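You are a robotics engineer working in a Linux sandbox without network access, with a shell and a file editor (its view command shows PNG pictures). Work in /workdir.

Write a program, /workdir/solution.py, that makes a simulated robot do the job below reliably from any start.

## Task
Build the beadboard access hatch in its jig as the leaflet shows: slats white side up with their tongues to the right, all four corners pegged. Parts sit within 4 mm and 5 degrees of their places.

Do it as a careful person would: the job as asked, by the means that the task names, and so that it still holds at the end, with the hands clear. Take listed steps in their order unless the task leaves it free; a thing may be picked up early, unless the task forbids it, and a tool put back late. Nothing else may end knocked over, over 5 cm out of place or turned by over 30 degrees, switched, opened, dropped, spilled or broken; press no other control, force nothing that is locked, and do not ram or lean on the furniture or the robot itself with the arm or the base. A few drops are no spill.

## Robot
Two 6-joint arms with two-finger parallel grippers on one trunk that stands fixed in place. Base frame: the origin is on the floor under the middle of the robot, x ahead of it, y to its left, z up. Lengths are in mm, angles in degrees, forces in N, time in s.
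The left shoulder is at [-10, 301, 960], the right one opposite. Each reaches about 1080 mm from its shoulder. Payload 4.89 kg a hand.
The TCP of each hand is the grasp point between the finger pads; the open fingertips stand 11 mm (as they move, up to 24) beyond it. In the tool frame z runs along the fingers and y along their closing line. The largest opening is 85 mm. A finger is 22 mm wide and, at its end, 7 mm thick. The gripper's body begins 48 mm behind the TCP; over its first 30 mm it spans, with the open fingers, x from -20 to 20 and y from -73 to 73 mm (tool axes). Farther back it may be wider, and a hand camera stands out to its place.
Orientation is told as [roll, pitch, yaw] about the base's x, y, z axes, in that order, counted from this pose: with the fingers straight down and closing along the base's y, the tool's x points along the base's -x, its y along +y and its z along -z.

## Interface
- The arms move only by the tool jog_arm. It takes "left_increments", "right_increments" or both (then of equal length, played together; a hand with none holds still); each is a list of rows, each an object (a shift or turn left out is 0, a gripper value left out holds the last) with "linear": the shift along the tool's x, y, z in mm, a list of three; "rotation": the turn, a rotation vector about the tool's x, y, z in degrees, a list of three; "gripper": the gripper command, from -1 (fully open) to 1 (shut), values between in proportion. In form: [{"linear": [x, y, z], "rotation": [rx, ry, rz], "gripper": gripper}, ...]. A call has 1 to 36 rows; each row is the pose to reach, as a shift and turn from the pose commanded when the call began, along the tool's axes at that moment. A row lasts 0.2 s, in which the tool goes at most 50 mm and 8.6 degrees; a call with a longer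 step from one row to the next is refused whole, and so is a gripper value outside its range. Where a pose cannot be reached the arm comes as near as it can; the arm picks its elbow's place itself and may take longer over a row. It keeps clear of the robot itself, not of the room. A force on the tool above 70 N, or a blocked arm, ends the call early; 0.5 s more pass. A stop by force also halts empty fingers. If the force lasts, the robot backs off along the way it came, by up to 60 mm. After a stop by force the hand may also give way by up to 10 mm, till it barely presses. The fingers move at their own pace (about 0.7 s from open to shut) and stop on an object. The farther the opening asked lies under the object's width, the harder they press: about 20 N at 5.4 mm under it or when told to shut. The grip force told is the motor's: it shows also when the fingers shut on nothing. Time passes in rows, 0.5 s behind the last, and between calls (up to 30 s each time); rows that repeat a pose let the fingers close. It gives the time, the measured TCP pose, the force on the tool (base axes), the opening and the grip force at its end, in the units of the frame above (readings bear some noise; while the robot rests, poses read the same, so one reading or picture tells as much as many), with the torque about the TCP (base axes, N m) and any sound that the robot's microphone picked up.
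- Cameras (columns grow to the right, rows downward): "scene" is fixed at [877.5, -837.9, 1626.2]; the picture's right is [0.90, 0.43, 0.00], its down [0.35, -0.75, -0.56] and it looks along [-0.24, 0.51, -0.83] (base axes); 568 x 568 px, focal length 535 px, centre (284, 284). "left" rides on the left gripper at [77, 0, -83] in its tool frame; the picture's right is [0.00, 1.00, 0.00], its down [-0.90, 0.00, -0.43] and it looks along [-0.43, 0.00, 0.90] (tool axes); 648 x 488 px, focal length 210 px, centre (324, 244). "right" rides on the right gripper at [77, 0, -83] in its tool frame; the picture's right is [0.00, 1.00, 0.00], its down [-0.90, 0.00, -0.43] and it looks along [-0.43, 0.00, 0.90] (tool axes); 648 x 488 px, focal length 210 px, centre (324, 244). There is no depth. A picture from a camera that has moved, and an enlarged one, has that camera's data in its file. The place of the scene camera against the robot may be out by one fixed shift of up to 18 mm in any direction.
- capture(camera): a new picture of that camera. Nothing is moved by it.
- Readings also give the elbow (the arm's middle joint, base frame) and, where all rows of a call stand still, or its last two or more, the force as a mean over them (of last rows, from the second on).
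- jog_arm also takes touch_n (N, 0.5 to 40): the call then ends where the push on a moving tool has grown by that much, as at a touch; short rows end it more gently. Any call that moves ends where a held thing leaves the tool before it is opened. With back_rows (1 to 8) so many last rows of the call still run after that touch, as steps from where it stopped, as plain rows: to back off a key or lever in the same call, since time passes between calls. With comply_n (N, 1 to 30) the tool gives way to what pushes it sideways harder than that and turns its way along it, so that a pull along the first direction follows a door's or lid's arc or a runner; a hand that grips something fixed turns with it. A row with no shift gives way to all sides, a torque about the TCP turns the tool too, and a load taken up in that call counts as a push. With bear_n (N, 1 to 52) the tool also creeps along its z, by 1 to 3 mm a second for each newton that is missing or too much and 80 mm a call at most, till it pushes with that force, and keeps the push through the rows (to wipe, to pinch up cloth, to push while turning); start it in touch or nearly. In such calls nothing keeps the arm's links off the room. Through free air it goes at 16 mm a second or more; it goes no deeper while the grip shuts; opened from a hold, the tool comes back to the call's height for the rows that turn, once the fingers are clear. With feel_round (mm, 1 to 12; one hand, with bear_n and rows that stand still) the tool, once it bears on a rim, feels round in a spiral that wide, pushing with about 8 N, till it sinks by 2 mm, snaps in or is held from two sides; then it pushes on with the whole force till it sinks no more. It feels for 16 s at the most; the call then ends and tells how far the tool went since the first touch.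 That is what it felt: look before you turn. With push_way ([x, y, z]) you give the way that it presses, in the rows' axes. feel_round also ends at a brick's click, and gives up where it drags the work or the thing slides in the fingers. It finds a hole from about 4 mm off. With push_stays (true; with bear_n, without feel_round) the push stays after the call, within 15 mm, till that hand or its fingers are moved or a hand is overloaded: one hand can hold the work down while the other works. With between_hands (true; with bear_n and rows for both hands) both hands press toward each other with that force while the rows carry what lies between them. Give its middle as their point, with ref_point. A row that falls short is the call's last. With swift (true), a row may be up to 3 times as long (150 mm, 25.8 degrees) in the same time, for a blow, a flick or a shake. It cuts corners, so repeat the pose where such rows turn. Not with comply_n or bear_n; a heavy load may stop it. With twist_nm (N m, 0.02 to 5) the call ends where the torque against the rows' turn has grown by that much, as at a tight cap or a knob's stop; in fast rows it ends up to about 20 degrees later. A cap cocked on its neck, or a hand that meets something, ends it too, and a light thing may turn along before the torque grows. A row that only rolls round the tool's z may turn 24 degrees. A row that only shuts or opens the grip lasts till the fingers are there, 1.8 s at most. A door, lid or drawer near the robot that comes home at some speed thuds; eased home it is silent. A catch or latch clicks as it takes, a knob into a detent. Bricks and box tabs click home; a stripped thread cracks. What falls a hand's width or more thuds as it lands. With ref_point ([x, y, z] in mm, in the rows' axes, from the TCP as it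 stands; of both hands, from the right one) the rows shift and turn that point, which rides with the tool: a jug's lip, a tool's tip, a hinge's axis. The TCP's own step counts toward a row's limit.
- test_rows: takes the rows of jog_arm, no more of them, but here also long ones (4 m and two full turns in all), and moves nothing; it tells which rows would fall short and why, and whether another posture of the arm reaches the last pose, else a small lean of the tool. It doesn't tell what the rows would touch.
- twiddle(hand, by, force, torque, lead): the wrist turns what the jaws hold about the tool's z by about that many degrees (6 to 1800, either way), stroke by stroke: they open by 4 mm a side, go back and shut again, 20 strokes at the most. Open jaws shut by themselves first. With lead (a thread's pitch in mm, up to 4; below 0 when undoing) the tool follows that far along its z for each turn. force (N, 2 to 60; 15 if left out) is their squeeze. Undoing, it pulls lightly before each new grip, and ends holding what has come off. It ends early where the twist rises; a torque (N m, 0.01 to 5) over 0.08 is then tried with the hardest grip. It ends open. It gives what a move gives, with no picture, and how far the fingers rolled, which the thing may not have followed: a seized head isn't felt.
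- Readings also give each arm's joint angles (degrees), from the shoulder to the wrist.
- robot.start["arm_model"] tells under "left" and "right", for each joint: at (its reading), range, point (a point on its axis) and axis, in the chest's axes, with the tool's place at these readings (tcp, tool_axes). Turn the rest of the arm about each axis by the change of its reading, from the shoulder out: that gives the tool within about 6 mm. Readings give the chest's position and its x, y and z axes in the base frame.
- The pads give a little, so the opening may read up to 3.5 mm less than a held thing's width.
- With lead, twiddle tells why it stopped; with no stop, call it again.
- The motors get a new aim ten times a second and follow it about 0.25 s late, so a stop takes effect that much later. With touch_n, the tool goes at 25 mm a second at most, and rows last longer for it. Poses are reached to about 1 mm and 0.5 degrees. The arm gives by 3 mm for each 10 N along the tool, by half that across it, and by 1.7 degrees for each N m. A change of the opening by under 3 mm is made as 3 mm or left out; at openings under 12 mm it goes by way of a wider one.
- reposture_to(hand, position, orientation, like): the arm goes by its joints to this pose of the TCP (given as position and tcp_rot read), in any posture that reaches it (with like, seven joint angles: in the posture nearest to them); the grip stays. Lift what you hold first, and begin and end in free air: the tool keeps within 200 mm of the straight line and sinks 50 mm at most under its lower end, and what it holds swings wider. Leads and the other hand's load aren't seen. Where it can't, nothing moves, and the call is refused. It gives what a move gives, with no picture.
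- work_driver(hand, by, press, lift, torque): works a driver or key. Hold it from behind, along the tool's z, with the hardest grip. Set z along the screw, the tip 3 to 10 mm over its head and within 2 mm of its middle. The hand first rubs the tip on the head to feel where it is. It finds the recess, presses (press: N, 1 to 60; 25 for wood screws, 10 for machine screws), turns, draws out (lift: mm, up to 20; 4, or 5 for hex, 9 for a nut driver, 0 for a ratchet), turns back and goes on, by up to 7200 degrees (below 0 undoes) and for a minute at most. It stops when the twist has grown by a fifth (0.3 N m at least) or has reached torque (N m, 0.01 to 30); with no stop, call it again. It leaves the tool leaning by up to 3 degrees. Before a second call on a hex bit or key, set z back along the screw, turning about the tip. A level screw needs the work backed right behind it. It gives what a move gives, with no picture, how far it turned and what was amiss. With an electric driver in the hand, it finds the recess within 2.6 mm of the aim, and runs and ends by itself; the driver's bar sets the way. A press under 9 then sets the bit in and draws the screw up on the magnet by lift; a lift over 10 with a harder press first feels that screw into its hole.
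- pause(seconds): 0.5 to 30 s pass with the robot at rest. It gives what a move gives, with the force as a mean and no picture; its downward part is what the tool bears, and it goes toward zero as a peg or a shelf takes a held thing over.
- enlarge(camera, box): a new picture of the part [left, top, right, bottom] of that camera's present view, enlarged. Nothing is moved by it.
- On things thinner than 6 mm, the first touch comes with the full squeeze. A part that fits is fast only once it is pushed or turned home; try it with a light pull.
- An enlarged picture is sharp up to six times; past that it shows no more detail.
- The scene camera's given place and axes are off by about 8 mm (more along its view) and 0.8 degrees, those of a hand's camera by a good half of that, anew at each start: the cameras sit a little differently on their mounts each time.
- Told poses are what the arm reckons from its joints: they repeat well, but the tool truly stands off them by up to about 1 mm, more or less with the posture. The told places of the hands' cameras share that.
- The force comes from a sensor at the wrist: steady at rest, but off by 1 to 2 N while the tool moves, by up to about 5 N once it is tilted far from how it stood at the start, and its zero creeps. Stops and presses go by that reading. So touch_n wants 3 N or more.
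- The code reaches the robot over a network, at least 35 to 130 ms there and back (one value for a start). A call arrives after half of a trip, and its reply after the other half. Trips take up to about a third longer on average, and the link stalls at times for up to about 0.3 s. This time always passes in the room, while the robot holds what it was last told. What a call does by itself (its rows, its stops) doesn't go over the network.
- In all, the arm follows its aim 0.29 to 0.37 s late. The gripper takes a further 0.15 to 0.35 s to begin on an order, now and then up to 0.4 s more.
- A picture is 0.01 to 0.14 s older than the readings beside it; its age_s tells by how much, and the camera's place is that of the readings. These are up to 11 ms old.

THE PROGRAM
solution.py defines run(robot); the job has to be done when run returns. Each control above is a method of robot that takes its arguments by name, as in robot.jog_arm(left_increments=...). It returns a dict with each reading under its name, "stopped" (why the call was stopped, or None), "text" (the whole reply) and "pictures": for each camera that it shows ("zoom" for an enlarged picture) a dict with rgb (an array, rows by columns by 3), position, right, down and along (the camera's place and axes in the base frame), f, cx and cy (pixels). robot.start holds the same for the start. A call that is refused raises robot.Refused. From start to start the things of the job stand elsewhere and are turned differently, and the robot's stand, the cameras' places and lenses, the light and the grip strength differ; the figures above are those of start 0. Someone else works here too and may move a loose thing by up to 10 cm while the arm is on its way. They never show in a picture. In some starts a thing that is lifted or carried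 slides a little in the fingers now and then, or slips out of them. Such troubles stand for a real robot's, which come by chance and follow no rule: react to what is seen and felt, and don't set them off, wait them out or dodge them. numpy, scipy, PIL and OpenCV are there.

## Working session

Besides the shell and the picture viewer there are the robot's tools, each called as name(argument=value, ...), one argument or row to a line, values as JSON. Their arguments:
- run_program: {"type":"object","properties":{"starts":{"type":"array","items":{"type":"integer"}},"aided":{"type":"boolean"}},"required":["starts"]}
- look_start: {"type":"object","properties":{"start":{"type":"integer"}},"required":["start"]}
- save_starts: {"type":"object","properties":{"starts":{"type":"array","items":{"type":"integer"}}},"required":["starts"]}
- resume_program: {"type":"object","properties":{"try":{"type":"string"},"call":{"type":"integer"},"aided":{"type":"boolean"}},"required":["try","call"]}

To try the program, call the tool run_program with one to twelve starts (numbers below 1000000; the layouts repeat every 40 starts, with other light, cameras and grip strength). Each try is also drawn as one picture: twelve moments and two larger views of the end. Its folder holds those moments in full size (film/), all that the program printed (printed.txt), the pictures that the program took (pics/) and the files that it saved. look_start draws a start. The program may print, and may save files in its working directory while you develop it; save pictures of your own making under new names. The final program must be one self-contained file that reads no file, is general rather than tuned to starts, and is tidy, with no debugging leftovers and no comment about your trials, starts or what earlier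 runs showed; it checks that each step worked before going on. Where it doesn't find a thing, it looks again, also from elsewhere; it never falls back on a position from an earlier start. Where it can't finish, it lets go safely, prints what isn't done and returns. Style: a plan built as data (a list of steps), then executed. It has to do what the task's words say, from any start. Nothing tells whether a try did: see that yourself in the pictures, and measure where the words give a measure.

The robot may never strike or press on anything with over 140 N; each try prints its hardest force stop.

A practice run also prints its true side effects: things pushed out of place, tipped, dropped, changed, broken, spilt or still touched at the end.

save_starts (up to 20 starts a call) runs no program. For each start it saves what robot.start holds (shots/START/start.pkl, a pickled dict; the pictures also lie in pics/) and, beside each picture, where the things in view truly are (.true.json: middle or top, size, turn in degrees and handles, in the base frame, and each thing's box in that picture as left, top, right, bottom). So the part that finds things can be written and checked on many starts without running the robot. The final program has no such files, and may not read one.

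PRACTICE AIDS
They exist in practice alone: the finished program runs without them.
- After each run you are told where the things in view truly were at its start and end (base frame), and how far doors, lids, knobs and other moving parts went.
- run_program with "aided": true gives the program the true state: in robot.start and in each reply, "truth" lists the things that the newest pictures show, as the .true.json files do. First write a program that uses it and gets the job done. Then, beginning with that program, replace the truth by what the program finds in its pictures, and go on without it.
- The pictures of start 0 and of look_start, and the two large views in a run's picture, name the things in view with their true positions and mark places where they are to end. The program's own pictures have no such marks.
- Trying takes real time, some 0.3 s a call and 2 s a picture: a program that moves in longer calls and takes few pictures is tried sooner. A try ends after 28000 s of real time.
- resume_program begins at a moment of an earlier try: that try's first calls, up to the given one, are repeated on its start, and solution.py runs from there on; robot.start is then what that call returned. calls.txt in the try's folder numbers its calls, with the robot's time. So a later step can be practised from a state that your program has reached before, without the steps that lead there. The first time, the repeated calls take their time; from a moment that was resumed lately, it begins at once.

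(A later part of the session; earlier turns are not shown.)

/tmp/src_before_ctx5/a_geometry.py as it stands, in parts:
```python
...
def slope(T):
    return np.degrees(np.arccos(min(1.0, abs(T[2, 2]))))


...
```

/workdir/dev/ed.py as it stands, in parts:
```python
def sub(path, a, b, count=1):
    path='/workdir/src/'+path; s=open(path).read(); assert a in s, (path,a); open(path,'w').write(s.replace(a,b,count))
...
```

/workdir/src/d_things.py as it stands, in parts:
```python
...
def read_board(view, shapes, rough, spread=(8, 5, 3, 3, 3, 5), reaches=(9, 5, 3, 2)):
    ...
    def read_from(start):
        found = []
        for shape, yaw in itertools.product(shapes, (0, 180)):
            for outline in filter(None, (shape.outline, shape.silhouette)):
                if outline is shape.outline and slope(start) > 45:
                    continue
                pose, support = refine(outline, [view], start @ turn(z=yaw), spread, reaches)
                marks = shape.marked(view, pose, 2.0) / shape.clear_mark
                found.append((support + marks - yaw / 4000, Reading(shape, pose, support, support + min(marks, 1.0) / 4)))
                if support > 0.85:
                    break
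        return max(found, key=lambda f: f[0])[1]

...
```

```bash
cd /workdir; cat src/f_hand.py
```

```text
# ---------------------------------------------------------------- seeing and handling

SKY = 41.0        # above this height the hand and its load clear the hatch and its seated pegs
OVER_PEGS = 62.0  # and above this one, a peg that is not yet pressed home
SHUT = 0.0


class Hand:
    """The working arm with its camera: looks, takes, carries and lets go."""

    def __init__(self, robot):
        self.robot, self.arm = robot, Arm(robot, "right")
        self.mount = np.eye(4)              # how the camera truly sits
        self.lens = self.floor_red = None
        self.load = self.held = None        # the kind of thing in the fingers, and its pose in the tool's frame
        self.asked = SHUT                   # the opening asked for to squeeze it

    @property
    def carried(self):
        return self.arm.pose @ self.held

    def holds(self):
        return self.load is not None and self.arm.gap > self.asked + 3

    def picture(self):
        picture = self.robot.capture(camera="right")["pictures"]["right"]
        view = View(picture, self.arm.pose, self.arm.gap, self.arm.frame, self.mount)
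        self.lens = view, inverse(view.tool) @ view.camera
        DBG.view(view)
        return view

    def close_up(self, point, radius):
        """An enlarged picture of what lies within a radius of the point."""
        view, seat = self.lens
        camera = self.arm.pose @ seat
        height, width = view.clear.shape
        half = np.clip(radius * view.f / apply(inverse(camera), point)[2], height / 12, height / 2)
        half = np.array([half * width / height, half])
        middle = np.clip(view.project(point, camera), half, [width, height] - half)
        box = [int(round(v)) for v in (*middle - half, *middle + half)]
        picture = self.robot.enlarge(camera="right", box=box)["pictures"]["zoom"]
        view = View(picture, self.arm.pose, self.arm.gap, self.arm.frame, self.mount)
        DBG.view(view)
        return view

    def aloft(self, tool):
        """The same pose, raised if need be till the hand and its load pass over everything."""
        points = hand_points(15)
        if self.load is not None:
            points = np.vstack([points, self.load.box(self.held)])
        return raised(tool, max(0.0, SKY - apply(tool, points)[:, 2].min()))

    def travel(self, target, gap=None):
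        """Goes up, over and down to the target. The hand turns upright and well in front of the leaflet."""
        arm, way = self.arm, []
        if apart(arm.aim, target)[1] > 10 or np.linalg.norm((target - arm.aim)[:2, 3]) > 15:
            way = [self.aloft(arm.aim), self.aloft(target)]
        if abs(arm.yaw_of(target) - arm.yaw_of(arm.aim)) > 30:
            way[1:1] = [self.aloft(hand_at(min(T[0, 3], 300), min(T[1, 3], 10), T[2, 3], arm.yaw_of(T))) for T in way]
        way = [T for T, after in zip(way, way[1:] + [target]) if max(apart(T, after)) > 0.5]
        arm.fly(*way, target, gap=gap)

    def look(self, pose, gap=85):
        self.travel(pose, gap)
        return self.picture()

    def find_jig(self):
        """Finds the jig, and with it how the camera sits; from then on the arm works in the jig's frame."""
        arm = self.arm
        arm.work_in(inverse(arm.frame))
        arm.fly(at_height(arm.aim, max(1060.0, arm.aim[2, 3])))
        for x, y, yaw in ((620, -200, 0), (700, -350, 45), (560, -120, 90), (720, -260, 0)):
            arm.fly(hand_at(x, y, 1060, yaw))
            jig = jig_in(self.picture(), 752.0)
            if jig is not None:
                break
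        else:
            raise Trouble("the jig was not found")
        arm.work_in(jig)
        poses = hand_at(140, 0, 150), hand_at(125, -60, 120, -90, 25), hand_at(50, 0, 120, 180, 25), hand_at(125, 30, 130, 90)
        views = [self.look(pose) for pose in poses]

        def calibrate(pose, height_spread, reaches):
            for view in views:
                view.camera = view.told
            numbers, support = fit(JIG, views, lambda n: pose @ shift(*n[:3]) @ turn(z=n[3]),
                                   (20, 20, height_spread, 3, 6, 6, 6, 1, 1, 1), reaches, lambda n: nudge(n[4:]))
            log("  calib", numbers, support)
            if support < 0.6:
                raise Trouble("the jig's edges were not clear")
            return pose @ shift(*numbers[:3]) @ turn(z=numbers[3]), nudge(numbers[4:])

        jig, self.mount = calibrate(np.eye(4), 10, (14, 8, 4, 3, 2, 1.5))
        on_plate = jig @ hand_at(150, 0, PLATE_TOP + tip_length(SHUT), 90)
        self.travel(raised(on_plate, 8), SHUT)
        if not arm.touches(raised(on_plate, -6), pace=1.5):
            raise Trouble("the jig's plate was not felt")
        log("  plate felt", arm.pose[2, 3] - on_plate[2, 3], arm.force)
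        jig = raised(jig, arm.pose[2, 3] - on_plate[2, 3])
        arm.fly(raised(arm.aim, 40))
        jig, self.mount = calibrate(jig, 0.1, (10, 6, 4, 3, 2, 1.5))
        self.floor_red = floor_redness(views, jig)
        arm.work_in(jig)

    def take(self, shape, pose, tool, opening, asked):
        """Comes down round a thing from just over it, shuts the fingers and lifts it."""
        arm = self.arm
        if arm.touches(tool, 5.0, 3.0) and arm.pose[2, 3] > tool[2, 3] + 1.5:
            log("  met", arm.pose[2, 3] - tool[2, 3], arm.stopped)
            raise Crowded(f"the fingers met something beside the {shape.name}")
        arm.open_to(asked)
        self.load, self.held, self.asked = shape, inverse(arm.pose) @ pose, asked
        log("  grip", arm.gap, arm.squeeze, arm.force, six(inverse(tool) @ arm.pose))
        if not self.holds() or arm.gap > opening - 1.5:
            self.let_go(opening)
            raise Trouble(f"the fingers did not get the {shape.name}")
        arm.fly(raised(arm.aim, 30), pace=15.0)

    def let_go(self, gap):
        self.arm.open_to(gap)
        self.load = None
        self.arm.move(raised(self.arm.aim, 25))

    def put_down(self, pose):
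        """Sets the load down in this pose and lets go; tells whether the place was free."""
        tool = pose @ inverse(self.held)
        self.travel(self.aloft(tool))
        self.arm.touches(raised(tool, -8), 4.0, 4.0)
        log("  put down", pose[:3, 3], self.arm.pose[2, 3] - tool[2, 3])
        if self.arm.pose[2, 3] > tool[2, 3] + (18 if self.load is PEG else 8):
            return False
        self.let_go(self.arm.gap + 9)
        return True

    def within_reach(self, shape, pose):
        tool = hand_at(*pose[:3, 3]) @ shift(z=-tip_length(shape.size[1]))
        return self.arm.reaches(tool) and self.arm.reaches(raised(tool, 70))

    def draw_nearer(self, shape, pose):
        """Draws a board that is too far off to grip toward the bench's front."""
        way = next((way for way in range(20, 240, 20) if self.within_reach(shape, shift(y=15 - way) @ pose)), 120)
        self.draw(shape, pose, (0, -way))

    def draw(self, shape, pose, way):
        """Sets two fingertips lightly on a board and draws it along."""
        arm = self.arm
        along = (heading(pose) + 90) % 180 - 90
        for lean, skew in itertools.product(range(20, 51, 5), (0, 20)):
            opening = 46 if skew == 0 and abs(along) < 25 else 14
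            yaw = -90 - skew + along * (abs(along) < 25)
            tool = hand_at(*apply(pose, (0, 0, shape.size[2])), yaw, lean) @ shift(11, 0, -tip_length(opening))
            if (skew == 0 or lean == 50) and arm.reaches(tool) and arm.reaches(self.aloft(tool)):
                break
        else:
            raise Trouble(f"the {shape.name} is out of reach")
        self.travel(raised(tool, 18), opening)
        if not arm.touches(raised(tool, -9), 4.0):
            raise Trouble(f"the {shape.name} is not where it was seen")
        log("  drawing", lean, skew, way, arm.pose[2, 3] - tool[2, 3], arm.force)
        arm.move(raised(arm.aim, -1.5))
        log("    pressed", arm.pose[2, 3] - tool[2, 3], arm.force)
        arm.touches(shift(*way) @ arm.aim, 15.0, 5.0)
        log("    drawn", (arm.pose - tool)[:3, 3], arm.force, arm.stopped)
        arm.fly(self.aloft(arm.aim))

    def take_board(self, shape, pose, yaw, obstacles):
        """Takes a board with the hand at this yaw to it; gives where it lay."""
        width = shape.size[1]
        for _ in range(3):
            merit, grip = best_grip(shape, pose, yaw, obstacles)
            view = self.look(raised(tool_on(shape, pose, grip), 52), width + 12)
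            kind, seen, *quality = read_board(view, like(shape), pose, (8, 5, 5, 6, 6, 5), (9, 5, 3, 2, 1.5)) or (None, pose)
            log("  hover", kind and kind.name, six(inverse(pose) @ seen), "z %.1f slope %.1f" % (seen[2, 3], slope(seen)), *quality, merit, tuple(grip), six(pose))
            if kind is not shape or distance_to(obstacles, apply(seen, [(0, 0, shape.size[2] / 2)])) < -1:
                raise Trouble(f"the {shape.name} is not where it was seen")
            settled = max(apart(pose, seen)) < 8
            pose = levelled(seen) if slope(seen) < 2.5 else seen
            if settled:
                break
        else:
            raise Trouble(f"the {shape.name} could not be made out")
        tool = tool_on(shape, pose, grip)
        self.arm.fly(raised(tool, shape.box(pose)[:, 2].max() + 5 - tool[2, 3] + tip_length(width)), gap=width + grip.room)
        try:
            self.take(shape, pose, tool, width + grip.room, width - 12)
        except Crowded:
            near, far = shape.beside(view, pose)
            self.arm.fly(self.aloft(self.arm.aim))
            self.draw(shape, pose, pose[:2, 1] * (24 if far < near else -24))
            raise
        return pose

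    def see_board(self):
        """Looks how the board sits in the fingers now."""
        view = self.picture()
        fits = (refine(self.load.outline, [view], self.carried @ turn(y=pitch), (8, 1, 3, 1.5, 6, 1), (9, 5, 3, 2, 1.5))
                for pitch in (0, -10, 10))
        pose, support = next((found for found in fits if found[1] > 0.6), (None, 0))
        if pose is None or not self.holds():
            raise Trouble(f"the {self.load.name} is not in the fingers as it should be")
        log("  in hand", six(inverse(self.carried) @ pose), support, "gap", self.arm.gap)
        self.held = inverse(view.tool) @ pose

    def regrip(self, height):
        """Lets go of the board, which lies on the jig's floor, and takes it anew with the fingertips at this height."""
        arm, width = self.arm, self.load.size[1]
        pose = at_height(levelled(self.carried), 0.0)
        arm.open_to(width + 6)
        arm.move(hand_at(*arm.pose[:2, 3], height + tip_length(width), heading(arm.pose @ FINGERS_DOWN)))
        arm.open_to(self.asked)
        self.held = inverse(arm.pose) @ pose
        self.see_board()

    def slant_at(self, x, y):
        """The least lean toward the robot with which the hand works at this place."""
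        return next((lean for lean in (0, -9, -18) if self.arm.reaches(
            hand_at(x, y, OVER_PEGS, 90, lean) @ shift(z=-tip_length(SHUT)))), -24)

    def pointing(self, point, radius):
        """The tool's pose in which the shut fingertips rest on a flat spot of this radius."""
        lean = self.slant_at(*point[:2])
        return raised(hand_at(*point, 90, lean), -radius * np.radians(lean)) @ shift(z=-tip_length(SHUT))

    def push(self, tips, way, force):
        """Pushes with the shut fingers, whose tips come down at the given point; gives where they stop."""
        arm = self.arm
        tool = self.pointing(tips, 11.0)
        self.travel(raised(tool, OVER_PEGS - tips[2]), SHUT)
        arm.fly(raised(tool, HATCH_TOP + 5 - tips[2]))
        if arm.touches(tool, 5.0, 4.0):
            raise Trouble("the fingers met something on their way down")
        arm.touches(shift(*way) @ tool, force)
        end = apply(arm.pose, (0, 0, tip_length(SHUT)))
        log("  push", end, arm.force, bool(arm.stopped))
        back = shift(*-4 * np.divide(way, np.linalg.norm(way))) @ arm.aim
        arm.move(back, raised(back, OVER_PEGS - tips[2]))
        return end

    def find_peg(self, near):
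        """The pose of the peg near this point, from two close views."""
        over = hand_at(near[0], near[1], max(near[2], 8.0) + 58, 90 if near[1] < 20 else 0)
        views = []
        for pose in (over @ shift(x=-CAMERA_ON_TOOL[0]), over):
            self.travel(pose, 60)
            views.append(self.close_up(near, 38))
        pose = read_peg(views, near, self.floor_red)
        if pose is None:
            raise Trouble("the peg is not where it was seen")
        return pose

    def see_peg(self, view, felt):
        """Looks how the peg sits in the fingers now. One view leaves open how far it is from the camera:
        unless its height was just felt, it is taken to have slid along its axis rather than across."""
        across, axis = np.array([0.0, 1.0, 0.0]), self.held[:3, 2] * [1, 0, 1]
        axis /= np.linalg.norm(axis)
        start = shift(self.held[0, 3], 0, self.held[2, 3])
        start[:3, :3] = np.transpose([np.cross(across, axis), across, axis])
        spread = (2.5, 0.7, 0.3, 1.5, 8, 0) if felt else (0.6, 0.7, 4, 1.5, 8, 0)
        fits = [refine(PEG, [view], view.tool @ start @ shift(z=-slid) @ turn(y=pitch), spread, (5, 4, 3, 2, 1.2))
                for slid in ((0,) if felt else (0, 5)) for pitch in (0, -14, 14)]
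        pose, support = max(fits, key=lambda found: round(found[1], 1))
        log("  peg in hand", six(inverse(view.tool @ start) @ pose), support, self.arm.gap, np.array([f[1] for f in fits]))
        if not self.holds():
            raise Trouble("the peg is no longer in the fingers")
        self.held = inverse(view.tool) @ pose if support > 0.5 else start
```

```bash
cd /workdir; cat src/g_job.py
```

```text
# ---------------------------------------------------------------- the job

Part = namedtuple("Part", "name shape pose")
Corner = namedtuple("Corner", "name stile hole")

LEFT_STILE = Part("left stile", STILE, shift(22.5) @ turn(z=90))
RIGHT_STILE = Part("right stile", STILE, shift(227.5) @ turn(z=-90))
RAILS = [Part("near rail", RAIL, shift(125, -87.5) @ turn(z=180)), Part("far rail", RAIL, shift(125, 87.5))]
SLATS = [Part(f"{rank} slat", SLAT, shift(60.5 + 42.2 * n, 0, PLATE_TOP) @ turn(z=90))
         for n, rank in enumerate(("first", "second", "third", "fourth"))]
CORNERS = [Corner("far left corner", LEFT_STILE, (32, 91.5, HATCH_TOP)),
           Corner("far right corner", RIGHT_STILE, (218, 91.5, HATCH_TOP)),
           Corner("near left corner", LEFT_STILE, (32, -91.5, HATCH_TOP)),
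           Corner("near right corner", RIGHT_STILE, (218, -91.5, HATCH_TOP))]

BAR_VIEWS = [hand_at(-150, -20, 280), hand_at(-260, -20, 260, 180), hand_at(-180, -100, 200), hand_at(-180, 60, 200),
             hand_at(120, -40, 260)]
SLAT_VIEWS = [hand_at(300, -30, 190, 180, 25), hand_at(290, -140, 150, 180, 25), hand_at(300, 40, 150, 180, 25),
              hand_at(120, -40, 260, 180)]
PEG_VIEWS = [hand_at(170, -130, 190, 90), hand_at(-10, -50, 190, 90), hand_at(330, -60, 190, 90),
             hand_at(150, 60, 230, 90), hand_at(-180, -60, 220, 90)]
HATCH_VIEWS = [hand_at(125, 35, 170, 90), hand_at(110, 0, 200, 60)]


def on_bench(x, y):
    return within(x, y, (-450, 640), (-260, 175)) & ~within(x, y, (-100, 640), (145, 175))


def on_hatch(x, y):
    return within(x, y, (0, 250), (-110, 110))


def in_the_way(pose):
    """Whether a thing lies on the jig or in front of it."""
    return bool(within(*pose[:2, 3], (-40, 320), (-260, 175)))


class Job:
    """The steps of the job. A step that raises Trouble can be begun anew after `recover`."""

    def __init__(self, robot):
        self.robot, self.hand = robot, Hand(robot)
        self.arm = self.hand.arm
        self.mishaps = Trouble, ValueError, robot.Refused
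        self.built = {}       # the parts that are in their places, by name, as (shape, pose)
        self.vacated = []     # where boards lay flat, as (shape, pose): room to set things down
        self.setbacks = 0     # how often the present step has gone wrong
        self.tried = []       # the places of things reached for in vain
        self.left_at = None   # where the fingers lost or put down a thing that is yet to be built in
        self.released = None  # where they let go of the part that is yet to be seated
        self.stuck = set()    # the corners whose holes have a peg in them
        self.blocks = []      # the block in which pegs may stand, if there is one, as (shape, pose)

    def attempt(self, title, step, details):
        """Carries a step out, with a few fresh beginnings; tells whether it worked."""
        for self.setbacks in range(8):
            try:
                step(self, *details)
                return True
            except self.mishaps as trouble:
                print(f"Trouble with '{title}': {trouble}")
                log("  TROUBLE", str(trouble)[:160], self.arm.pose[:3, 3], self.arm.gap)
                self.recover()
        return False

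    def recover(self):
        """Leaves the hand empty and in free air."""
        hand = self.hand
        for _ in range(3):
            try:
                if hand.holds():
                    self.set_aside()
                elif hand.load is not None:
                    self.left_at, hand.load = hand.carried, None
                self.arm.fly(hand.aloft(self.arm.aim))
                return
            except self.mishaps as trouble:
                print("Trouble with freeing the hand:", trouble)

    def get_ready(self):
        other = Arm(self.robot, "left")
        other.fly(at_height(other.aim, max(1100.0, other.aim[2, 3])), hand_at(300, 520, 1150))
        self.hand.find_jig()
        view = self.hand.look(PEG_VIEWS[0])
        pegs = [view.on_level(pixel, 8.0) for _, pixel in peg_patches(view, self.hand.floor_red)]
        bare = view.without(box_corners((-13, 13), (-13, 13), (-12, 20)) + peg for peg in pegs)
        blocks = boards_in([(bare, BENCH)], [BLOCK], lambda x, y: within(x, y, (0, 250), (-250, -135)))
        self.blocks = [(BLOCK, at_height(levelled(block.pose), BENCH)) for block in blocks[:1]]
        log("  block", [six(pose) for _, pose in self.blocks])

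    def stand_clear(self):
        if self.hand.holds():
            self.arm.touches(at_height(self.arm.aim, BENCH), 4.0, 4.0)
            self.hand.let_go(self.arm.gap + 9)
        self.arm.move(raised(self.arm.aim, 40))

    # ------------------------------------------------------------ finding and fetching

    def known(self):
        """What is built, and the block for the pegs, as (shape, pose)."""
        return [*self.built.values(), *self.blocks]

    def obstacles(self):
        return FIXTURES + [solid_of(shape, pose) for shape, pose in self.known()]

    def unbuilt(self, view):
        return view.without(shape.box(pose, 1.0) for shape, pose in self.known())

    def views(self, poses):
        """Views from these poses in turn; after a mishap, first from over the place where the thing was left."""
        if self.left_at is not None:
            poses = [hand_at(self.left_at[0, 3], self.left_at[1, 3] + 50, 190, 90), *poses]
        return (self.hand.look(pose) for pose in poses if self.arm.reaches(pose))

    def tries_at(self, point):
        return sum(np.linalg.norm((point - earlier)[:2]) < 12 for earlier in self.tried)

    def loose_boards(self, view, shape):
        """The boards like this shape in a view. After a setback they are also sought on the jig and on the hatch."""
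        searches = [(self.unbuilt(view), BATTEN_TOP if shape is SLAT else BENCH)]
        if self.setbacks:
            searches += [(self.unbuilt(view), FENCE_TOP), (view, HATCH_TOP)]
        boards = [(board.shape, board.pose) for board in boards_in(searches, like(shape), on_bench)
                  if not any(taken_for(view, board, *known) for known in self.known())]
        log("  seen", [(kind.name, *pose[:3, 3].round().tolist(), round(heading(pose)), round(slope(pose))) for kind, pose in boards])
        return boards

    def choose_board(self, shape, yaw):
        """The loose board of this shape that is best to take: its pose and the obstacles round it.

        A board that the fingers have lost comes first, as it may lie in the way.
        """
        options = []
        for view in self.views(SLAT_VIEWS if shape is SLAT else BAR_VIEWS):
            boards = self.loose_boards(view, shape)
            for pose in (pose for kind, pose in boards if kind is shape):
                others = [board for board in boards if board[1] is not pose]
                obstacles = self.obstacles() + [solid_of(*other) for other in others]
                if self.hand.within_reach(shape, pose):
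                    merit = best_grip(shape, pose, yaw, obstacles)[0]
                else:
                    merit = -1 - 12 * any(within(*(other - pose)[:2, 3], (-150, 150), (-300, 0)) for _, other in others)
                merit += 12 * in_the_way(pose) - 5 * self.tries_at(pose[:3, 3]) - pose[1, 3] / 500
                if self.left_at is not None and np.linalg.norm((pose - self.left_at)[:2, 3]) > 130:
                    merit -= 8
                options.append((merit, pose, obstacles))
            if any(merit > -3 for merit, _, _ in options):
                break
        if not options:
            raise Trouble(f"no loose {shape.name} was found")
        return max(options, key=lambda option: option[0])[1:]

    def set_aside(self):
        """Puts what the fingers hold down where a board has lain; gives its pose there."""
        hand = self.hand
        shape, now = hand.load, hand.carried
        if shape is PEG:  # as nearly lying as may be, with its head toward the robot
            tools = [hand_at(0, 0, 0, yaw, lean) for lean in range(0, 46, 15) for yaw in (90, -90, 0, 180)]
            attitude = min((tool @ hand.held for tool in tools), key=lambda T: round(T[1, 2] - T[2, 2] / 8, 1))
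        places = [pose for kind, pose in self.vacated[::-1] if kind is not SLAT or shape is SLAT]
        if shape is PEG:
            places.sort(key=lambda place: place[1, 3])
        for place in places + [shift(260) @ turn(z=90)] * (RIGHT_STILE.name not in self.built):
            place = place @ turn(z=180 * (abs(heading(inverse(place) @ now)) > 90))
            pose = shift(*(place - attitude)[:3, 3]) @ attitude if shape is PEG else place @ turn(x=roll(now))
            pose = raised(pose, place[2, 3] - shape.box(pose)[:, 2].min())
            if self.arm.reaches(hand.aloft(pose @ inverse(hand.held))) and hand.put_down(pose):
                self.left_at = pose
                return pose if shape is PEG else place
        raise Trouble(f"there is no room to put the {shape.name} down")

    def bring(self, part, place, yaw):
        """Fetches a board for this part and holds it over a place, with the hand at this yaw."""
        hand, shape = self.hand, part.shape
        yaw = round(yaw - heading(place)) % 360
        for _ in range(4):
            pose, obstacles = self.choose_board(shape, yaw)
            if hand.within_reach(shape, pose):
                break
            hand.draw_nearer(shape, pose)
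            self.left_at = None
        else:
            raise Trouble(f"the {shape.name} cannot be drawn within reach")
        self.tried.append(pose[:3, 3])
        pose = hand.take_board(shape, pose, yaw, obstacles)
        self.tried.pop()
        self.left_at = None
        if abs(roll(pose)) > 6:
            hand.take_board(shape, self.set_aside(), yaw, self.obstacles())
        elif slope(pose) < 2.5 and pose[2, 3] < BATTEN_TOP + 2 and not in_the_way(pose):
            self.vacated.append((shape, pose))
        hand.see_board()
        hand.travel(at_height(place, 33) @ inverse(hand.held))
        hand.see_board()

    # ------------------------------------------------------------ building

    def lower(self, place, above, force):
        """Lowers the board to the jig's floor; where it catches, it is tried a little aside."""
        hand, arm = self.hand, self.arm
        if hand.carried[2, 3] > above + 5 and arm.touches(at_height(place, above) @ inverse(hand.held), 8.0, 4.0):
            self.set_aside()
            self.left_at = place
            raise Trouble("something lies in the way in the jig")
        for _ in range(6):
            arm.line_up(at_height(place, above) @ inverse(hand.held))
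            arm.touches(at_height(place, -6) @ inverse(hand.held), force)
            log("  lowered", hand.carried[:3, 3] - [*place[:2, 3], 0], heading(inverse(place) @ hand.carried), arm.force, arm.moment)
            if abs(hand.carried[2, 3]) < 1.2 and hand.holds():
                return
            hand.see_board()
            caught = hand.carried
            log("  caught", caught[:3, 3] - [*place[:2, 3], 0], "pitch", np.degrees(caught[2, 0]))
            if hand.load.box(caught)[:, 2].max() < hand.load.size[2] + 2.5:
                return
            if abs(caught[2, 0]) > 0.02:
                place = place @ shift(x=-0.8 * np.sign(caught[2, 0]))
            else:
                inward = np.sign(apply(inverse(place), (125, 0, 0))[1])
                place = place @ shift(y=0.7 * (inward if caught[2, 3] > PLATE_TOP + 1 else -inward))
            arm.move(raised(arm.aim, 10))
        raise Trouble(f"the {hand.load.name} does not go down into the jig")

    def slide(self, way, force):
        """Slides the board till it meets something; gives its pose then."""
        self.arm.touches(shift(*way) @ self.arm.aim, force)
        log("  slid", np.array(way), bool(self.arm.stopped), self.hand.carried[:3, 3], heading(self.hand.carried), self.arm.force, self.arm.moment)
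        return self.hand.carried

    def leave(self):
        self.released, self.left_at = self.hand.carried[0, 3], None
        self.hand.let_go(self.hand.load.size[1] + 7)

    def middle(self):
        """The y midway between the two rails."""
        return np.mean([self.built[rail.name][1][1, 3] for rail in RAILS])

    def lay_stile(self, part):
        place = shift(0.3) @ part.pose
        self.bring(part, place, 90)
        self.lower(place, 13, 10.0)
        self.arm.move(raised(self.arm.aim, 1))
        self.slide((-6, 0, 0), 5.0)
        self.leave()

    def slide_rail(self, part):
        side = np.sign(part.pose[1, 3])
        place = shift(31, -0.4 * side) @ part.pose
        self.bring(part, place, 0)
        self.lower(place, 13, 10.0)
        self.arm.move(raised(self.arm.aim, 0.3))
        self.slide((0, 6 * side, 0), 8.0)
        for aside, up in ((0, 0), (-0.6, 0.4), (0.6, -0.4), (1.2, 0)):
            start = self.arm.aim
            if self.slide((-42, 0, 0), 8.0)[0, 3] < part.pose[0, 3] + 5:
                break
            self.arm.move(shift(0, aside * side, up) @ start)
        self.leave()

    def slide_slat(self, part):
        hand, arm = self.hand, self.arm
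        place = shift(238.5, self.middle()) @ turn(z=90)
        self.bring(part, place, 90)
        self.lower(place, 20, 5.0)
        tips = apply(inverse(hand.held), (0, 0, tip_length(arm.gap)))[2]
        if not 0.6 < tips < 3.5 or slope(hand.held) > 2:
            hand.regrip(SLAT.grip_height)
            self.lower(place, 4, 5.0)
        floor = arm.pose[2, 3]
        for up in (0, -0.7, 0.7, 0, -1.3, 1.3):
            start = at_height(place @ inverse(hand.held), floor + PLATE_TOP + up)
            arm.line_up(start)
            log("  level", arm.pose[2, 3] - floor - PLATE_TOP, hand.carried[1, 3])
            if self.slide((part.pose[0, 3] + 18 - place[0, 3], 0, 0), 10.0)[0, 3] < 215:
                return self.leave()
            arm.move(start)
        raise Trouble("the slat does not enter the rails' grooves")

    def slide_stile(self, part):
        hand, arm = self.hand, self.arm
        place = shift(30, self.middle()) @ part.pose
        self.bring(part, place, 90)
        self.lower(place, 20, 10.0)
        hand.regrip(18.3)
        floor = arm.aim[2, 3]
        arm.line_up(at_height(place @ inverse(hand.held), floor))
        log("  lined", hand.carried[:3, 3], heading(hand.carried))
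        for force in (12.0, 15.0, 20.0, 25.0):
            beyond = shift(-12, (arm.aim @ hand.held)[1, 3]) @ part.pose
            arm.touches(at_height(beyond @ inverse(hand.held), floor), force)
            log("  slid on", hand.carried[:3, 3], heading(hand.carried), arm.force, arm.moment)
            if hand.carried[0, 3] < part.pose[0, 3] + 5:
                break
            # One end has caught on its tenon. The other one leads and is in already: it finds the way.
            self.slide((0, 3 * np.sign(heading(inverse(place) @ hand.carried)), 0), 5.0)
        self.leave()

    def see_in_jig(self, part):
        """The pose of the part that was let go in the jig."""
        shape, home, x = part.shape, part.pose, self.released
        end = x + np.ptp(shape.box(home)[:, 0]) / 2
        for tool in (hand_at(end - 15, 0.45 * home[1, 3] + 35, 105, 90), hand_at(end - 40, 0.45 * home[1, 3] + 10, 140, 90)):
            view = self.hand.look(tool)
            view = view if part is RIGHT_STILE else self.unbuilt(view)
            fits = [refine(shape.outline, [view], shift(guess - home[0, 3]) @ home, (3, 3, 0, 0, 0, 1), (5, 3, 2, 1.5))
                    for guess in (x, x - 5, x + 5, home[0, 3])]
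            pose, support = max(fits, key=lambda found: found[1] + shape.marked(view, found[0]))
            log("  check", (pose - home)[:3, 3], heading(inverse(home) @ pose), support, shape.marked(view, pose))
            if support > 0.4 and shape.marked(view, pose) > 0.5 * shape.clear_mark:
                return pose
        self.released, self.left_at = None, home
        raise Trouble(f"the {part.name} is not seen in the jig")

    def build_in(self, put_in, part):
        """Puts a board in, then pushes it home to the left till it is seen to lie in its place."""
        if self.released is None:
            put_in(self, part)
        home = part.pose
        half = np.ptp(part.shape.box(home)[:, 0]) / 2
        for force in (12.0, 20.0, 30.0, None):
            pose = self.see_in_jig(part)
            distance, angle = apart(pose, home)
            if distance < 3 and angle < 2 and (pose[0, 3] < home[0, 3] + 1.3 or force is None):
                self.built[part.name], self.released = (part.shape, pose), None
                return
            if force:
                tips = pose[0, 3] + half + 13, home[1, 3], PLATE_TOP + 1.5
                self.released = self.hand.push(tips, (home[0, 3] - pose[0, 3] - 20, 0, 0), force)[0] - half - 6
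        raise Trouble(f"the {part.name} does not go home")

    # ------------------------------------------------------------ pegging

    def loose_pegs(self):
        """Rough places of the loose pegs, the best to take first."""
        options = []
        for view in self.views(PEG_VIEWS):
            seated = [view.project(pose[:3, 3]) for shape, pose in self.built.values() if shape is PEG]
            pixels = [pixel for _, pixel in peg_patches(view, self.hand.floor_red)
                      if all(np.linalg.norm(pixel - other) > 10 for other in seated)]
            levels = [HATCH_TOP + 8 if on_hatch(*view.on_level(pixel, HATCH_TOP)[:2]) else 8.0 for pixel in pixels]
            places = [place for place in map(view.on_level, pixels, levels) if on_bench(*place[:2])]
            log("  pegs", np.array(places).round().tolist())
            options += [p for p in places if all(np.linalg.norm(p - other) > 12 for other in options)]
            if any(not self.tries_at(place) for place in options):
                break
        if not options:
            raise Trouble("no loose peg was found")
        return sorted(options, key=lambda place: (self.tries_at(place), abs(place[0] - 170)))

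    def fetch_peg(self, hole):
        """Takes a loose peg for this hole by its head; one that lies awkwardly is first moved to the open bench."""
        hand = self.hand
        near, *others = self.loose_pegs()
        self.tried.append(near)
        self.left_at = None
        obstacles = self.obstacles() + [solid((-10, 10), (-10, 10), (-20, 16), shift(*place)) for place in others]
        for _ in range(2):
            pose = hand.find_peg(near)
            tool, opening, room = roomiest(head_grips(pose, hand.slant_at(*hole[:2])), obstacles)
            log("  grip plan", room, opening, tool is not None and six(tool @ FINGERS_DOWN))
            direct = room > 0.8 and self.arm.reaches(tool)
            if not direct:
                tool, opening, room = roomiest(rough_grips(pose), obstacles)
                log("  rough plan", room, opening, six(tool @ FINGERS_DOWN))
            hand.travel(raised(tool, 26), opening)
            hand.take(PEG, pose, tool, opening, SHUT)
            if direct:
                return
            near = self.set_aside()[:3, 3]
        raise Trouble("the peg cannot be gripped by its head")

    def set_peg(self, hole):
        """Sticks the held peg into the hole and lets go; gives where the hole was seen."""
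        hand, arm = self.hand, self.arm

        def ease(yaw):
            tool = upright(hand.held, hole - [0, 0, 8], yaw)
            return arm.reaches(raised(tool, 21)), min(clearance(tool, 24, self.obstacles()), 4.0)

        yaw = max((90, 45, 135, 0, 180, -45, -90), key=ease)
        felt = False
        for aside in ((0, 0), (0, 0), (1.3, 0), (-1.3, 0), (0, 1.3), (0, -1.3)):
            hand.travel(upright(hand.held, hole + [0, 0, 13], yaw))
            view = hand.close_up(hole + [0, 0, 17], 32)
            hand.see_peg(view, felt)
            beside = view.without(apply(hand.carried, points) for points in (PEG.shank, PEG.head))
            seen, support = refine(HOLE, [beside], shift(*hole), (2, 2, 0, 0, 0, 0), (3, 3, 2, 1.2))
            log("  hole", seen[:3, 3] - hole, support, yaw)
            if support > 0.7:
                hole = seen[:3, 3]
            tool = upright(hand.held, hole + [*aside, 0], yaw)
            arm.line_up(tool, (0, 1), (0, 0, 1), (3.0, 4.0, 5.0, 2.5))
            log("  at", apply(hand.carried, [0, 0, PEG.tip]) - hole, hand.carried[:3, 2])
            deepest = min(19.0, apply(tool, hand_points(15))[:, 2].min() - HATCH_TOP - 1.5)
            arm.touches(at_height(arm.aim, tool[2, 3] - deepest), 12.0, 1.5)
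            tip = apply(hand.carried, [0, 0, PEG.tip]) - hole
            log("  sunk", tip, deepest, arm.force, bool(arm.stopped))
            sunk = tip[2] < -5.5
            if not sunk:
                arm.jog([arm.aim] * 2, bear_n=12, feel_round=3, push_way=(-arm.aim[2, :3]).tolist())
                tip = apply(hand.carried, [0, 0, PEG.tip]) - hole
                sunk = arm.stopped and tip[2] < -5.5
                log("  felt", tip, arm.force, arm.stopped)
            if sunk and hand.holds():
                self.left_at = None
                hand.let_go(24)
                return hole
            hand.held, felt = hand.held @ shift(z=-tip[2]), True
        raise Trouble("the peg does not go into its hole")

    def close_joint(self, hole):
        """Brings the holes of stile and tenon into line: pushes the joint shut and its two ends flush."""
        side = np.sign(hole[1])
        self.hand.push((272, 68 * side, FENCE_TOP + 1.5), (-32, 0, 0), 20.0)
        self.hand.push((hole[0], 130 * side, FENCE_TOP + 1.5), (0, -18 * side, 0), 8.0)

    def press_peg(self, hole):
        """Presses the peg in this hole home; tells whether it was found there."""
        hand, arm = self.hand, self.arm
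        top = hand.pointing(hole + [0, 0, 4 + PEG.top], 5.5)
        for force in (10.0, 20.0, 30.0, 40.0, 10.0):
            hand.travel(raised(top, 26), SHUT)
            touched = arm.touches(raised(top, -8 - force / 2), force, 1.5)
            proud = arm.pose[2, 3] - top[2, 3]
            log("  pressed", force, proud, arm.force, bool(arm.stopped))
            arm.move(raised(top, 26))
            if not touched or not -5 < proud < 19:
                return False
            if proud < 0.7:
                return True
            if force in (10.0, 30.0):
                self.close_joint(hole)
        raise Trouble("the peg does not go home")

    def heads_at(self, holes, tolerance):
        """Where the heads of the pegs in these holes are seen, or None if one is missing."""
        for tool in HATCH_VIEWS:
            view = self.hand.look(tool, SHUT)
            heads = [view.on_level(pixel, HATCH_TOP + 4) for _, pixel in peg_patches(view, self.hand.floor_red)]
            heads = np.array([*heads, (np.inf,) * 3])
            misses = np.linalg.norm((heads - np.array(holes)[:, None])[..., :2], axis=2)
            log("  heads", (heads[misses.argmin(1)] - holes)[:, :2].ravel())
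            if misses.min(1).max() < tolerance:
                return heads[misses.argmin(1)]
        return None

    def peg_corner(self, corner):
        hole = apply(self.built[corner.stile.name][1] @ inverse(corner.stile.pose), corner.hole)
        if corner.name not in self.stuck:
            self.fetch_peg(hole)
            hole = self.set_peg(hole)
            self.stuck.add(corner.name)
        if not self.press_peg(hole) or self.heads_at([hole], 7.0) is None:
            self.stuck.remove(corner.name)
            self.left_at = shift(*hole)
            raise Trouble("the peg is not in its hole")
        self.built[corner.name] = PEG, shift(*hole) @ shift(z=4)

    def inspect(self):
        """The four heads show how the hatch lies; if pegging has shifted it, it is pushed back to the left fence."""
        holes = np.array([corner.hole for corner in CORNERS])
        for _ in range(3):
            heads = self.heads_at(holes, 12.0)
            if heads is None:
                raise Trouble("not all four pegs are seen in their corners")
            misses = (heads - holes)[:, :2]
            if misses[:, 0].mean() < 1.5 and np.linalg.norm(misses, axis=1).max() < 4:
                return
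            self.hand.push((275, 0, PLATE_TOP + 1.5), (-35, 0, 0), 15.0)
        raise Trouble("the hatch does not lie in its place")


PLAN = [
    ("find the jig", Job.get_ready),
    ("lay the left stile into the jig", Job.build_in, Job.lay_stile, LEFT_STILE),
    *[(f"slide the {rail.name} into the left stile", Job.build_in, Job.slide_rail, rail) for rail in RAILS],
    *[(f"slide the {slat.name} into the grooves", Job.build_in, Job.slide_slat, slat) for slat in SLATS],
    ("slide the right stile onto the tenons", Job.build_in, Job.slide_stile, RIGHT_STILE),
    *[(f"peg the {corner.name}", Job.peg_corner, corner) for corner in CORNERS],
    ("look the hatch over", Job.inspect),
]


def run(robot):
    job = Job(robot)
    for number, (title, step, *details) in enumerate(PLAN):
        log("==", title)
        if not job.attempt(title, step, details):
            print("Not done:", "; ".join(title for title, *_ in PLAN[number:]))
            break
    job.stand_clear()
    DBG.save(job)
```

```bash
cd /workdir/dev; cat > /tmp/e.py <<'EOF'
from ed import *
sub('d_things', """                if outline is shape.outline and slope(start) > 45:
                    continue""", """                if outline is shape.outline and shape.silhouette and slope(start) > 45:
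                    continue""")
EOF
cat ed.py; PYTHONPATH=. python3 /tmp/e.py; cat t_drop.py drops.py env.py inject.py build.sh
```

```text
def sub(path, a, b, count=1):
    path='/workdir/src/'+path; s=open(path).read(); assert a in s, (path,a); open(path,'w').write(s.replace(a,b,count))
def between(path, a, b, new):
    path='/workdir/src/'+path; s=open(path).read(); i=s.index(a); j=s.index(b,i) if b else len(s); open(path,'w').write(s[:i]+new+s[j:])
from drops import *
import sys, multiprocessing as mp
BLOCKPOSE=shift(125,-174,-12)
def job_for(v,setbacks=1):
    j=Job.__new__(Job); j.built={k:(SH.get(n,PEG),p) for k,(n,p) in enumerate(v.built)}; j.setbacks=setbacks; j.blocks=[(BLOCK,BLOCKPOSE)]; return j
def work(cases):
  out=[]
  for run,pic,step,l,drop in cases:
    v=view_of(run,pic); shape=shape_of(step); t=time.time()
    T=[b for b in true_boards(run,v) if b[0] in like(shape)]
    R=job_for(v).loose_boards(v,shape)
    R=[(r[0],r[1]) for r in R]
    def same(r,b):
        c=apply(r[1],(0,0,r[0].size[2]/2)); return r[0].name.split()[0]==b[0].name and np.linalg.norm(c-b[1])<12 and abs((heading(r[1])-b[2]+90)%180-90)<6
    cand=[b for b in T if b[0] is shape]
    target=min(cand,key=lambda b:np.linalg.norm((b[1]-v.left_at[:3,3])[:2])) if cand and v.left_at is not None else None
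    ok=target is not None and any(same(r,target) for r in R)
    false=[(r[0].name,*r[1][:3,3].round().tolist(),round(heading(r[1])),round(slope(r[1]))) for r in R if not any(same(r,b) for b in T)]
    out.append((ok,len(false),time.time()-t,'' if ok and not false else '%s %d %s %s false %s'%(run,pic,'ok' if ok else 'MISS',target and (target[0].name,target[1].round().tolist(),round(target[2]),target[3]),false)))
  return out
if __name__=='__main__':
    E=[e for e in events(sys.argv[1]) if e[4] and e[3].startswith('  seen')]
    runs=sorted({e[0] for e in E})
    with mp.Pool(2) as p: R=sum(p.map(work,[[e for e in E if e[0]==r] for r in runs],1),[])
    for r in R:
        if r[3]: print(r[3])
    print(len(R),'found',sum(r[0] for r in R),'false',sum(r[1] for r in R),'time %.1f'%np.mean([r[2] for r in R]))
from slatdata import *
NAMES={'grooved stile':STILE,'tenoned rail':RAIL,'beadboard slat':SLAT}
SH={'stile':STILE,'rail':RAIL,'slat':SLAT}
_f={}
def frame_of(run):
    if run not in _f: _f[run]=pickle.load(open(f'/workdir/runs/{run}/dbg.pkl','rb'))['frame']
    return _f[run]
def true_boards(run,v):
    "loose boards: (shape, middle in jig frame, heading of long axis mod 180, tilt)"
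    F=inverse(frame_of(run)); out=[]
    T=v.truth['things'] if isinstance(v.truth,dict) else v.truth
    for t in T or []:
        if t['name'] in NAMES:
            c=apply(F,t['centre']); yaw=t['yaw']+heading(F)+(90 if t['size'][0]<t['size'][1] else 0)
            s=NAMES[t['name']]
            if not any(n==s.name and np.linalg.norm(apply(p,(0,0,s.size[2]/2))-c)<8 for n,p in v.built): out.append((s,c,yaw%180,t['tilt']))
    return out
def events(pattern):
    "(run, pic, step, line, after a drop?)"
    out=[]
    for d in sorted(glob.glob(f'/workdir/runs/{pattern}_start*')):
        run=d.split('/')[-1]; pic=None; step=''; drop=False
        for l in open(d+'/log.txt').read().splitlines():
            if l.startswith('=='): step=l; drop=False
            m=re.match(r'\s+\[pic (\d+)\]',l)
            if m: pic=int(m.group(1))
            if 'INJECTED' in l or 'left the tool' in l: drop=True
            if l.startswith('  seen') or l.startswith('  hover'):
                out.append((run,pic,step,l,drop)); drop=False
    return out
def shape_of(step): return SLAT if 'slat into' in step else RAIL if 'rail' in step else STILE
import sys,glob,time; sys.path.insert(0,'/workdir/dev')
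from data import *
for f in ['/workdir/dev/head.py']+sorted(glob.glob('/workdir/src/[a-z]_*.py')): exec(compile(open(f).read(),f,'exec'))
np.set_printoptions(precision=2,suppress=True,linewidth=200)
def draw(view,items,scale=2,show_mask=True):
    im=view.rgb.copy()
    if show_mask: im[view.clear<0.5]=im[view.clear<0.5]*0.6+[50,0,50]
    im=cv2.resize(im.clip(0,255).astype(np.uint8),None,fx=scale,fy=scale,interpolation=cv2.INTER_CUBIC)
    for o,pose,*c in items:
        p=o.facing(view,pose,1)[0] if hasattr(o,'facing') else o
        for q in view.project(apply(pose,p)): cv2.circle(im,tuple(np.round((q*scale-0.5).clip(-999,9999)*16).astype(int).tolist()),16,c[0] if c else (255,0,0),-1,cv2.LINE_AA,4)
    return im
def save(ims,cols=2,path='/tmp/m.png'):
    ims=list(ims)
    while len(ims)%cols: ims.append(np.zeros_like(ims[0]))
    cv2.imwrite(path,np.vstack([np.hstack(ims[k:k+cols]) for k in range(0,len(ims),cols)])[...,::-1])
def calibrated(s):
    d=load(s); l=d['by']['survey']; v=View(l['pic'],l['tool'],85)
    J=jig_in(v,752)
    mk=lambda n,J,m=np.eye(4): View(d['by'][n]['pic'],inverse(J)@d['by'][n]['tool'],85,J,m)
    V=[mk(n,J) for n in ['cal0','cal1','cal2','cal3']]
    x,sup=fit(JIG,V,lambda x:shift(*x[:3])@turn(z=x[3]),[20,20,10,3,6,6,6,1,1,1],[14,8,4,3,2,1.5],mount=lambda x:nudge(x[4:]))
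    J=J@shift(*x[:3])@turn(z=x[3])
    return d,J,x,sup,{n:mk(n,J,nudge(x[4:])) for n in d['by']}
def views(run):
    d=pickle.load(open(glob.glob(f'/workdir/runs/{run}*/dbg.pkl')[0],'rb')); out=[]
    for e in d['views']:
        v=View.__new__(View); v.__dict__.update(e); v.rgb=v.rgb.astype(np.float32); v.light=v.rgb**GAMMA; v.clear=v.clear.astype(np.float32); out.append(v)
    return out
def small(im,f): return cv2.resize(im,None,fx=f,fy=f,interpolation=cv2.INTER_AREA)


# ---------------- dev only: deliberate drops to practise the recovery
class INJ:
    rng = None; armed = False; done = set(); job = None; truth = None
    PARTS = None
class Proxy:
    def __init__(s, r): s.__dict__['r'] = r
    def __getattr__(s, n):
        a = getattr(s.r, n)
        if n not in ('capture', 'enlarge'): return a
        def f(**k):
            out = a(**k); INJ.truth = out.get('truth'); return out
        return f
_view = DBG.view
def view2(v):
    _view(v); DBG.views[-1]['truth'] = INJ.truth
    DBG.views[-1]['built'] = [(s.name, p) for s, p in INJ.job.built.values()]
    DBG.views[-1]['left_at'] = INJ.job.left_at
DBG.view = view2
_bring, _travel, _move, _init, _run, _set_peg = Job.bring, Hand.travel, Arm.move, Job.__init__, run, Job.set_peg
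def init(self, robot):
    _init(self, robot); INJ.job = self; INJ.done = set(); INJ.armed = False
    INJ.rng = np.random.default_rng(int(abs(sum(robot.start['right_position']) * 100 + robot.start['pictures']['right']['rgb'].sum() % 9973)))
def bring(self, part, place, yaw):
    INJ.armed = part.name not in INJ.done and part.name
    INJ.place = place
    try: _bring(self, part, place, yaw)
    finally: INJ.armed = False
def set_peg(self, hole):
    name = str(np.sign(hole[:2] - [125, 0]))
    INJ.armed = name not in INJ.done and name
    INJ.place = shift(*hole)
    try: return _set_peg(self, hole)
    finally: INJ.armed = False
def move(self, *targets, pace=45.0, gap=None, **options):
    hand = INJ.job.hand
    if INJ.armed and hand.load is not None and not options and np.linalg.norm((targets[-1] @ hand.held - INJ.place)[:2, 3]) < 10:
        INJ.done.add(INJ.armed); INJ.armed = False
        poses = [self.aim]
        for t in targets: poses += self.between(poses[-1], t, pace)
        poses = poses[1:]
        near = [k for k, T in enumerate(poses) if -130 < (T @ hand.held)[0, 3] < 340] or [0]
        k = int(INJ.rng.choice(near))
        if k > 20:
            self.jog(poses[:k - 10]); poses, k = poses[k - 10:], 10
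        poses = (poses + poses[-1:] * 3)[:k + 3]
        rows = []
        for n, T in enumerate(poses):
            step = inverse(self.aim) @ T
            rows.append({"linear": step[:3, 3].tolist(), "rotation": rotation_of(step).tolist()})
            if n >= k: rows[-1]["gripper"] = float(np.clip(1 - (self.gap + 8) / 42.5, -1, 1))
        self.read(self.robot.jog_arm(right_increments=rows)); self.aim = self.pose
        self.jog([self.aim] * 2); self.jog([raised(self.aim, 30)]); self.open_to(hand.asked)
        log("  INJECTED drop at", six(poses[k] @ hand.held))
        raise Trouble("injected drop")
    return _move(self, *targets, pace=pace, gap=gap, **options)
Job.__init__, Job.bring, Arm.move = init, bring, move
if INJECT_PEGS: Job.set_peg = set_peg
else: PLAN[:] = PLAN[:9]
def run(robot):
    _run(Proxy(robot))
#!/bin/bash
# dev/build.sh [final]
cd /workdir; python3 dev/mk.py $1Traceback (most recent call last):
  File "/tmp/e.py", line 2, in <module>
    sub('d_things', """                if outline is shape.outline and slope(start) > 45:
    ~~~^^^^^^^^^^^^^^^^^^^^^^^^^^^^^^^^^^^^^^^^^^^^^^^^^^^^^^^^^^^^^^^^^^^^^^^^^^^^^^^^^^
                        continue""", """                if outline is shape.outline and shape.silhouette and slope(start) > 45:
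                        ^^^^^^^^^^^^^^^^^^^^^^^^^^^^^^^^^^^^^^^^^^^^^^^^^^^^^^^^^^^^^^^^^^^^^^^^^^^^^^^^^^^^^^^^^^^^^^^^^^^^^^^
                        continue""")
                        ^^^^^^^^^^^^
  File "/workdir/dev/ed.py", line 2, in sub
    path='/workdir/src/'+path; s=open(path).read(); assert a in s, (path,a); open(path,'w').write(s.replace(a,b,count))
                                 ~~~~^^^^^^
FileNotFoundError: [Errno 2] No such file or directory: '/workdir/src/d_things'
```

```bash
cd /workdir/dev; sed -i "s/sub('d_things'/sub('d_things.py'/" /tmp/e.py; PYTHONPATH=. python3 /tmp/e.py; export OMP_NUM_THREADS=1 OPENBLAS_NUM_THREADS=1; time python3 t_drop.py 018 2>&1 | grep -v '^    shows\|^  seen' | tail -40
```

```text
018_start18 27 MISS ('rail', [156.0, -1.0, 19.0], 172, 0) false [('rail', 140.0, -2.0, 21.0, -7, 2)]
018_start18 45 ok ('slat', [246.0, 1.0, 5.0], 89, 0) false [('slat', 488.0, -62.0, 11.0, 90, 1)]
018_start18 84 MISS ('stile', [197.0, -12.0, 36.0], 75, 0) false [('stile', 217.0, -6.0, 11.0, -106, 2)]
018_start19 8 MISS ('stile', [-82.0, -172.0, 11.0], 3, 90) false [('stile', 69.0, -248.0, 36.0, 5, 16)]
018_start19 54 ok ('rail', [158.0, -86.0, 15.0], 0, 9) false [('stile', -44.0, -178.0, 36.0, -177, 72), ('stile', 471.0, -79.0, -9.0, -180, 2)]
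018_start19 71 ok ('slat', [357.0, -157.0, -1.0], 177, 5) false [('slat', 401.0, 31.0, -1.0, 87, 12)]
018_start19 73 ok ('slat', [360.0, -141.0, 2.0], 5, 1) false [('slat', 575.0, -252.0, 21.0, -180, 6)]
018_start20 16 ok ('rail', [13.0, -54.0, 36.0], 1, 0) false [('rail', -195.0, -78.0, -13.0, 0, 2)]
018_start22 16 ok ('rail', [147.0, -87.0, 19.0], 180, 5) false [('stile', 418.0, -164.0, -24.0, -4, 18), ('stile', 450.0, -74.0, -6.0, 0, 15)]
018_start23 20 ok ('rail', [157.0, -87.0, 13.0], 179, 0) false [('stile', -143.0, -89.0, 10.0, 178, 16)]
018_start24 16 ok ('rail', [95.0, -76.0, 29.0], 180, 8) false [('rail', -155.0, 71.0, -3.0, 177, 3), ('stile', 411.0, -172.0, -10.0, 0, 33), ('stile', 470.0, -79.0, -7.0, -180, 2)]
018_start24 24 MISS ('rail', [-71.0, -2.0, 24.0], 89, 89) false [('rail', -83.0, -1.0, 23.0, -98, 89)]
018_start26 21 ok ('rail', [-24.0, -49.0, 32.0], 0, 9) false [('rail', -172.0, -97.0, 46.0, 4, 75)]
018_start26 30 ok ('rail', [27.0, 75.0, 36.0], 3, 0) false [('stile', 407.0, 80.0, -11.0, -6, 18), ('stile', 390.0, 79.0, 26.0, 0, 84)]
018_start26 76 ok ('stile', [-108.0, -71.0, 12.0], 26, 6) false [('stile', 232.0, -12.0, 12.0, -90, 0)]
018_start28 18 ok ('rail', [118.0, -81.0, 28.0], 176, 13) false [('stile', 454.0, -78.0, -12.0, 180, 0)]
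018_start28 27 ok ('rail', [154.0, 87.0, 12.0], 179, 0) false [('rail', 454.0, 76.0, -9.0, 0, 1)]
018_start28 35 ok ('slat', [289.0, -140.0, 1.0], 14, 22) false [('slat', 442.0, 63.0, 10.0, -178, 5)]
56 found 52 false 23 time 12.5
real	6m37.234s
user	11m29.924s
sys	0m7.395s
```

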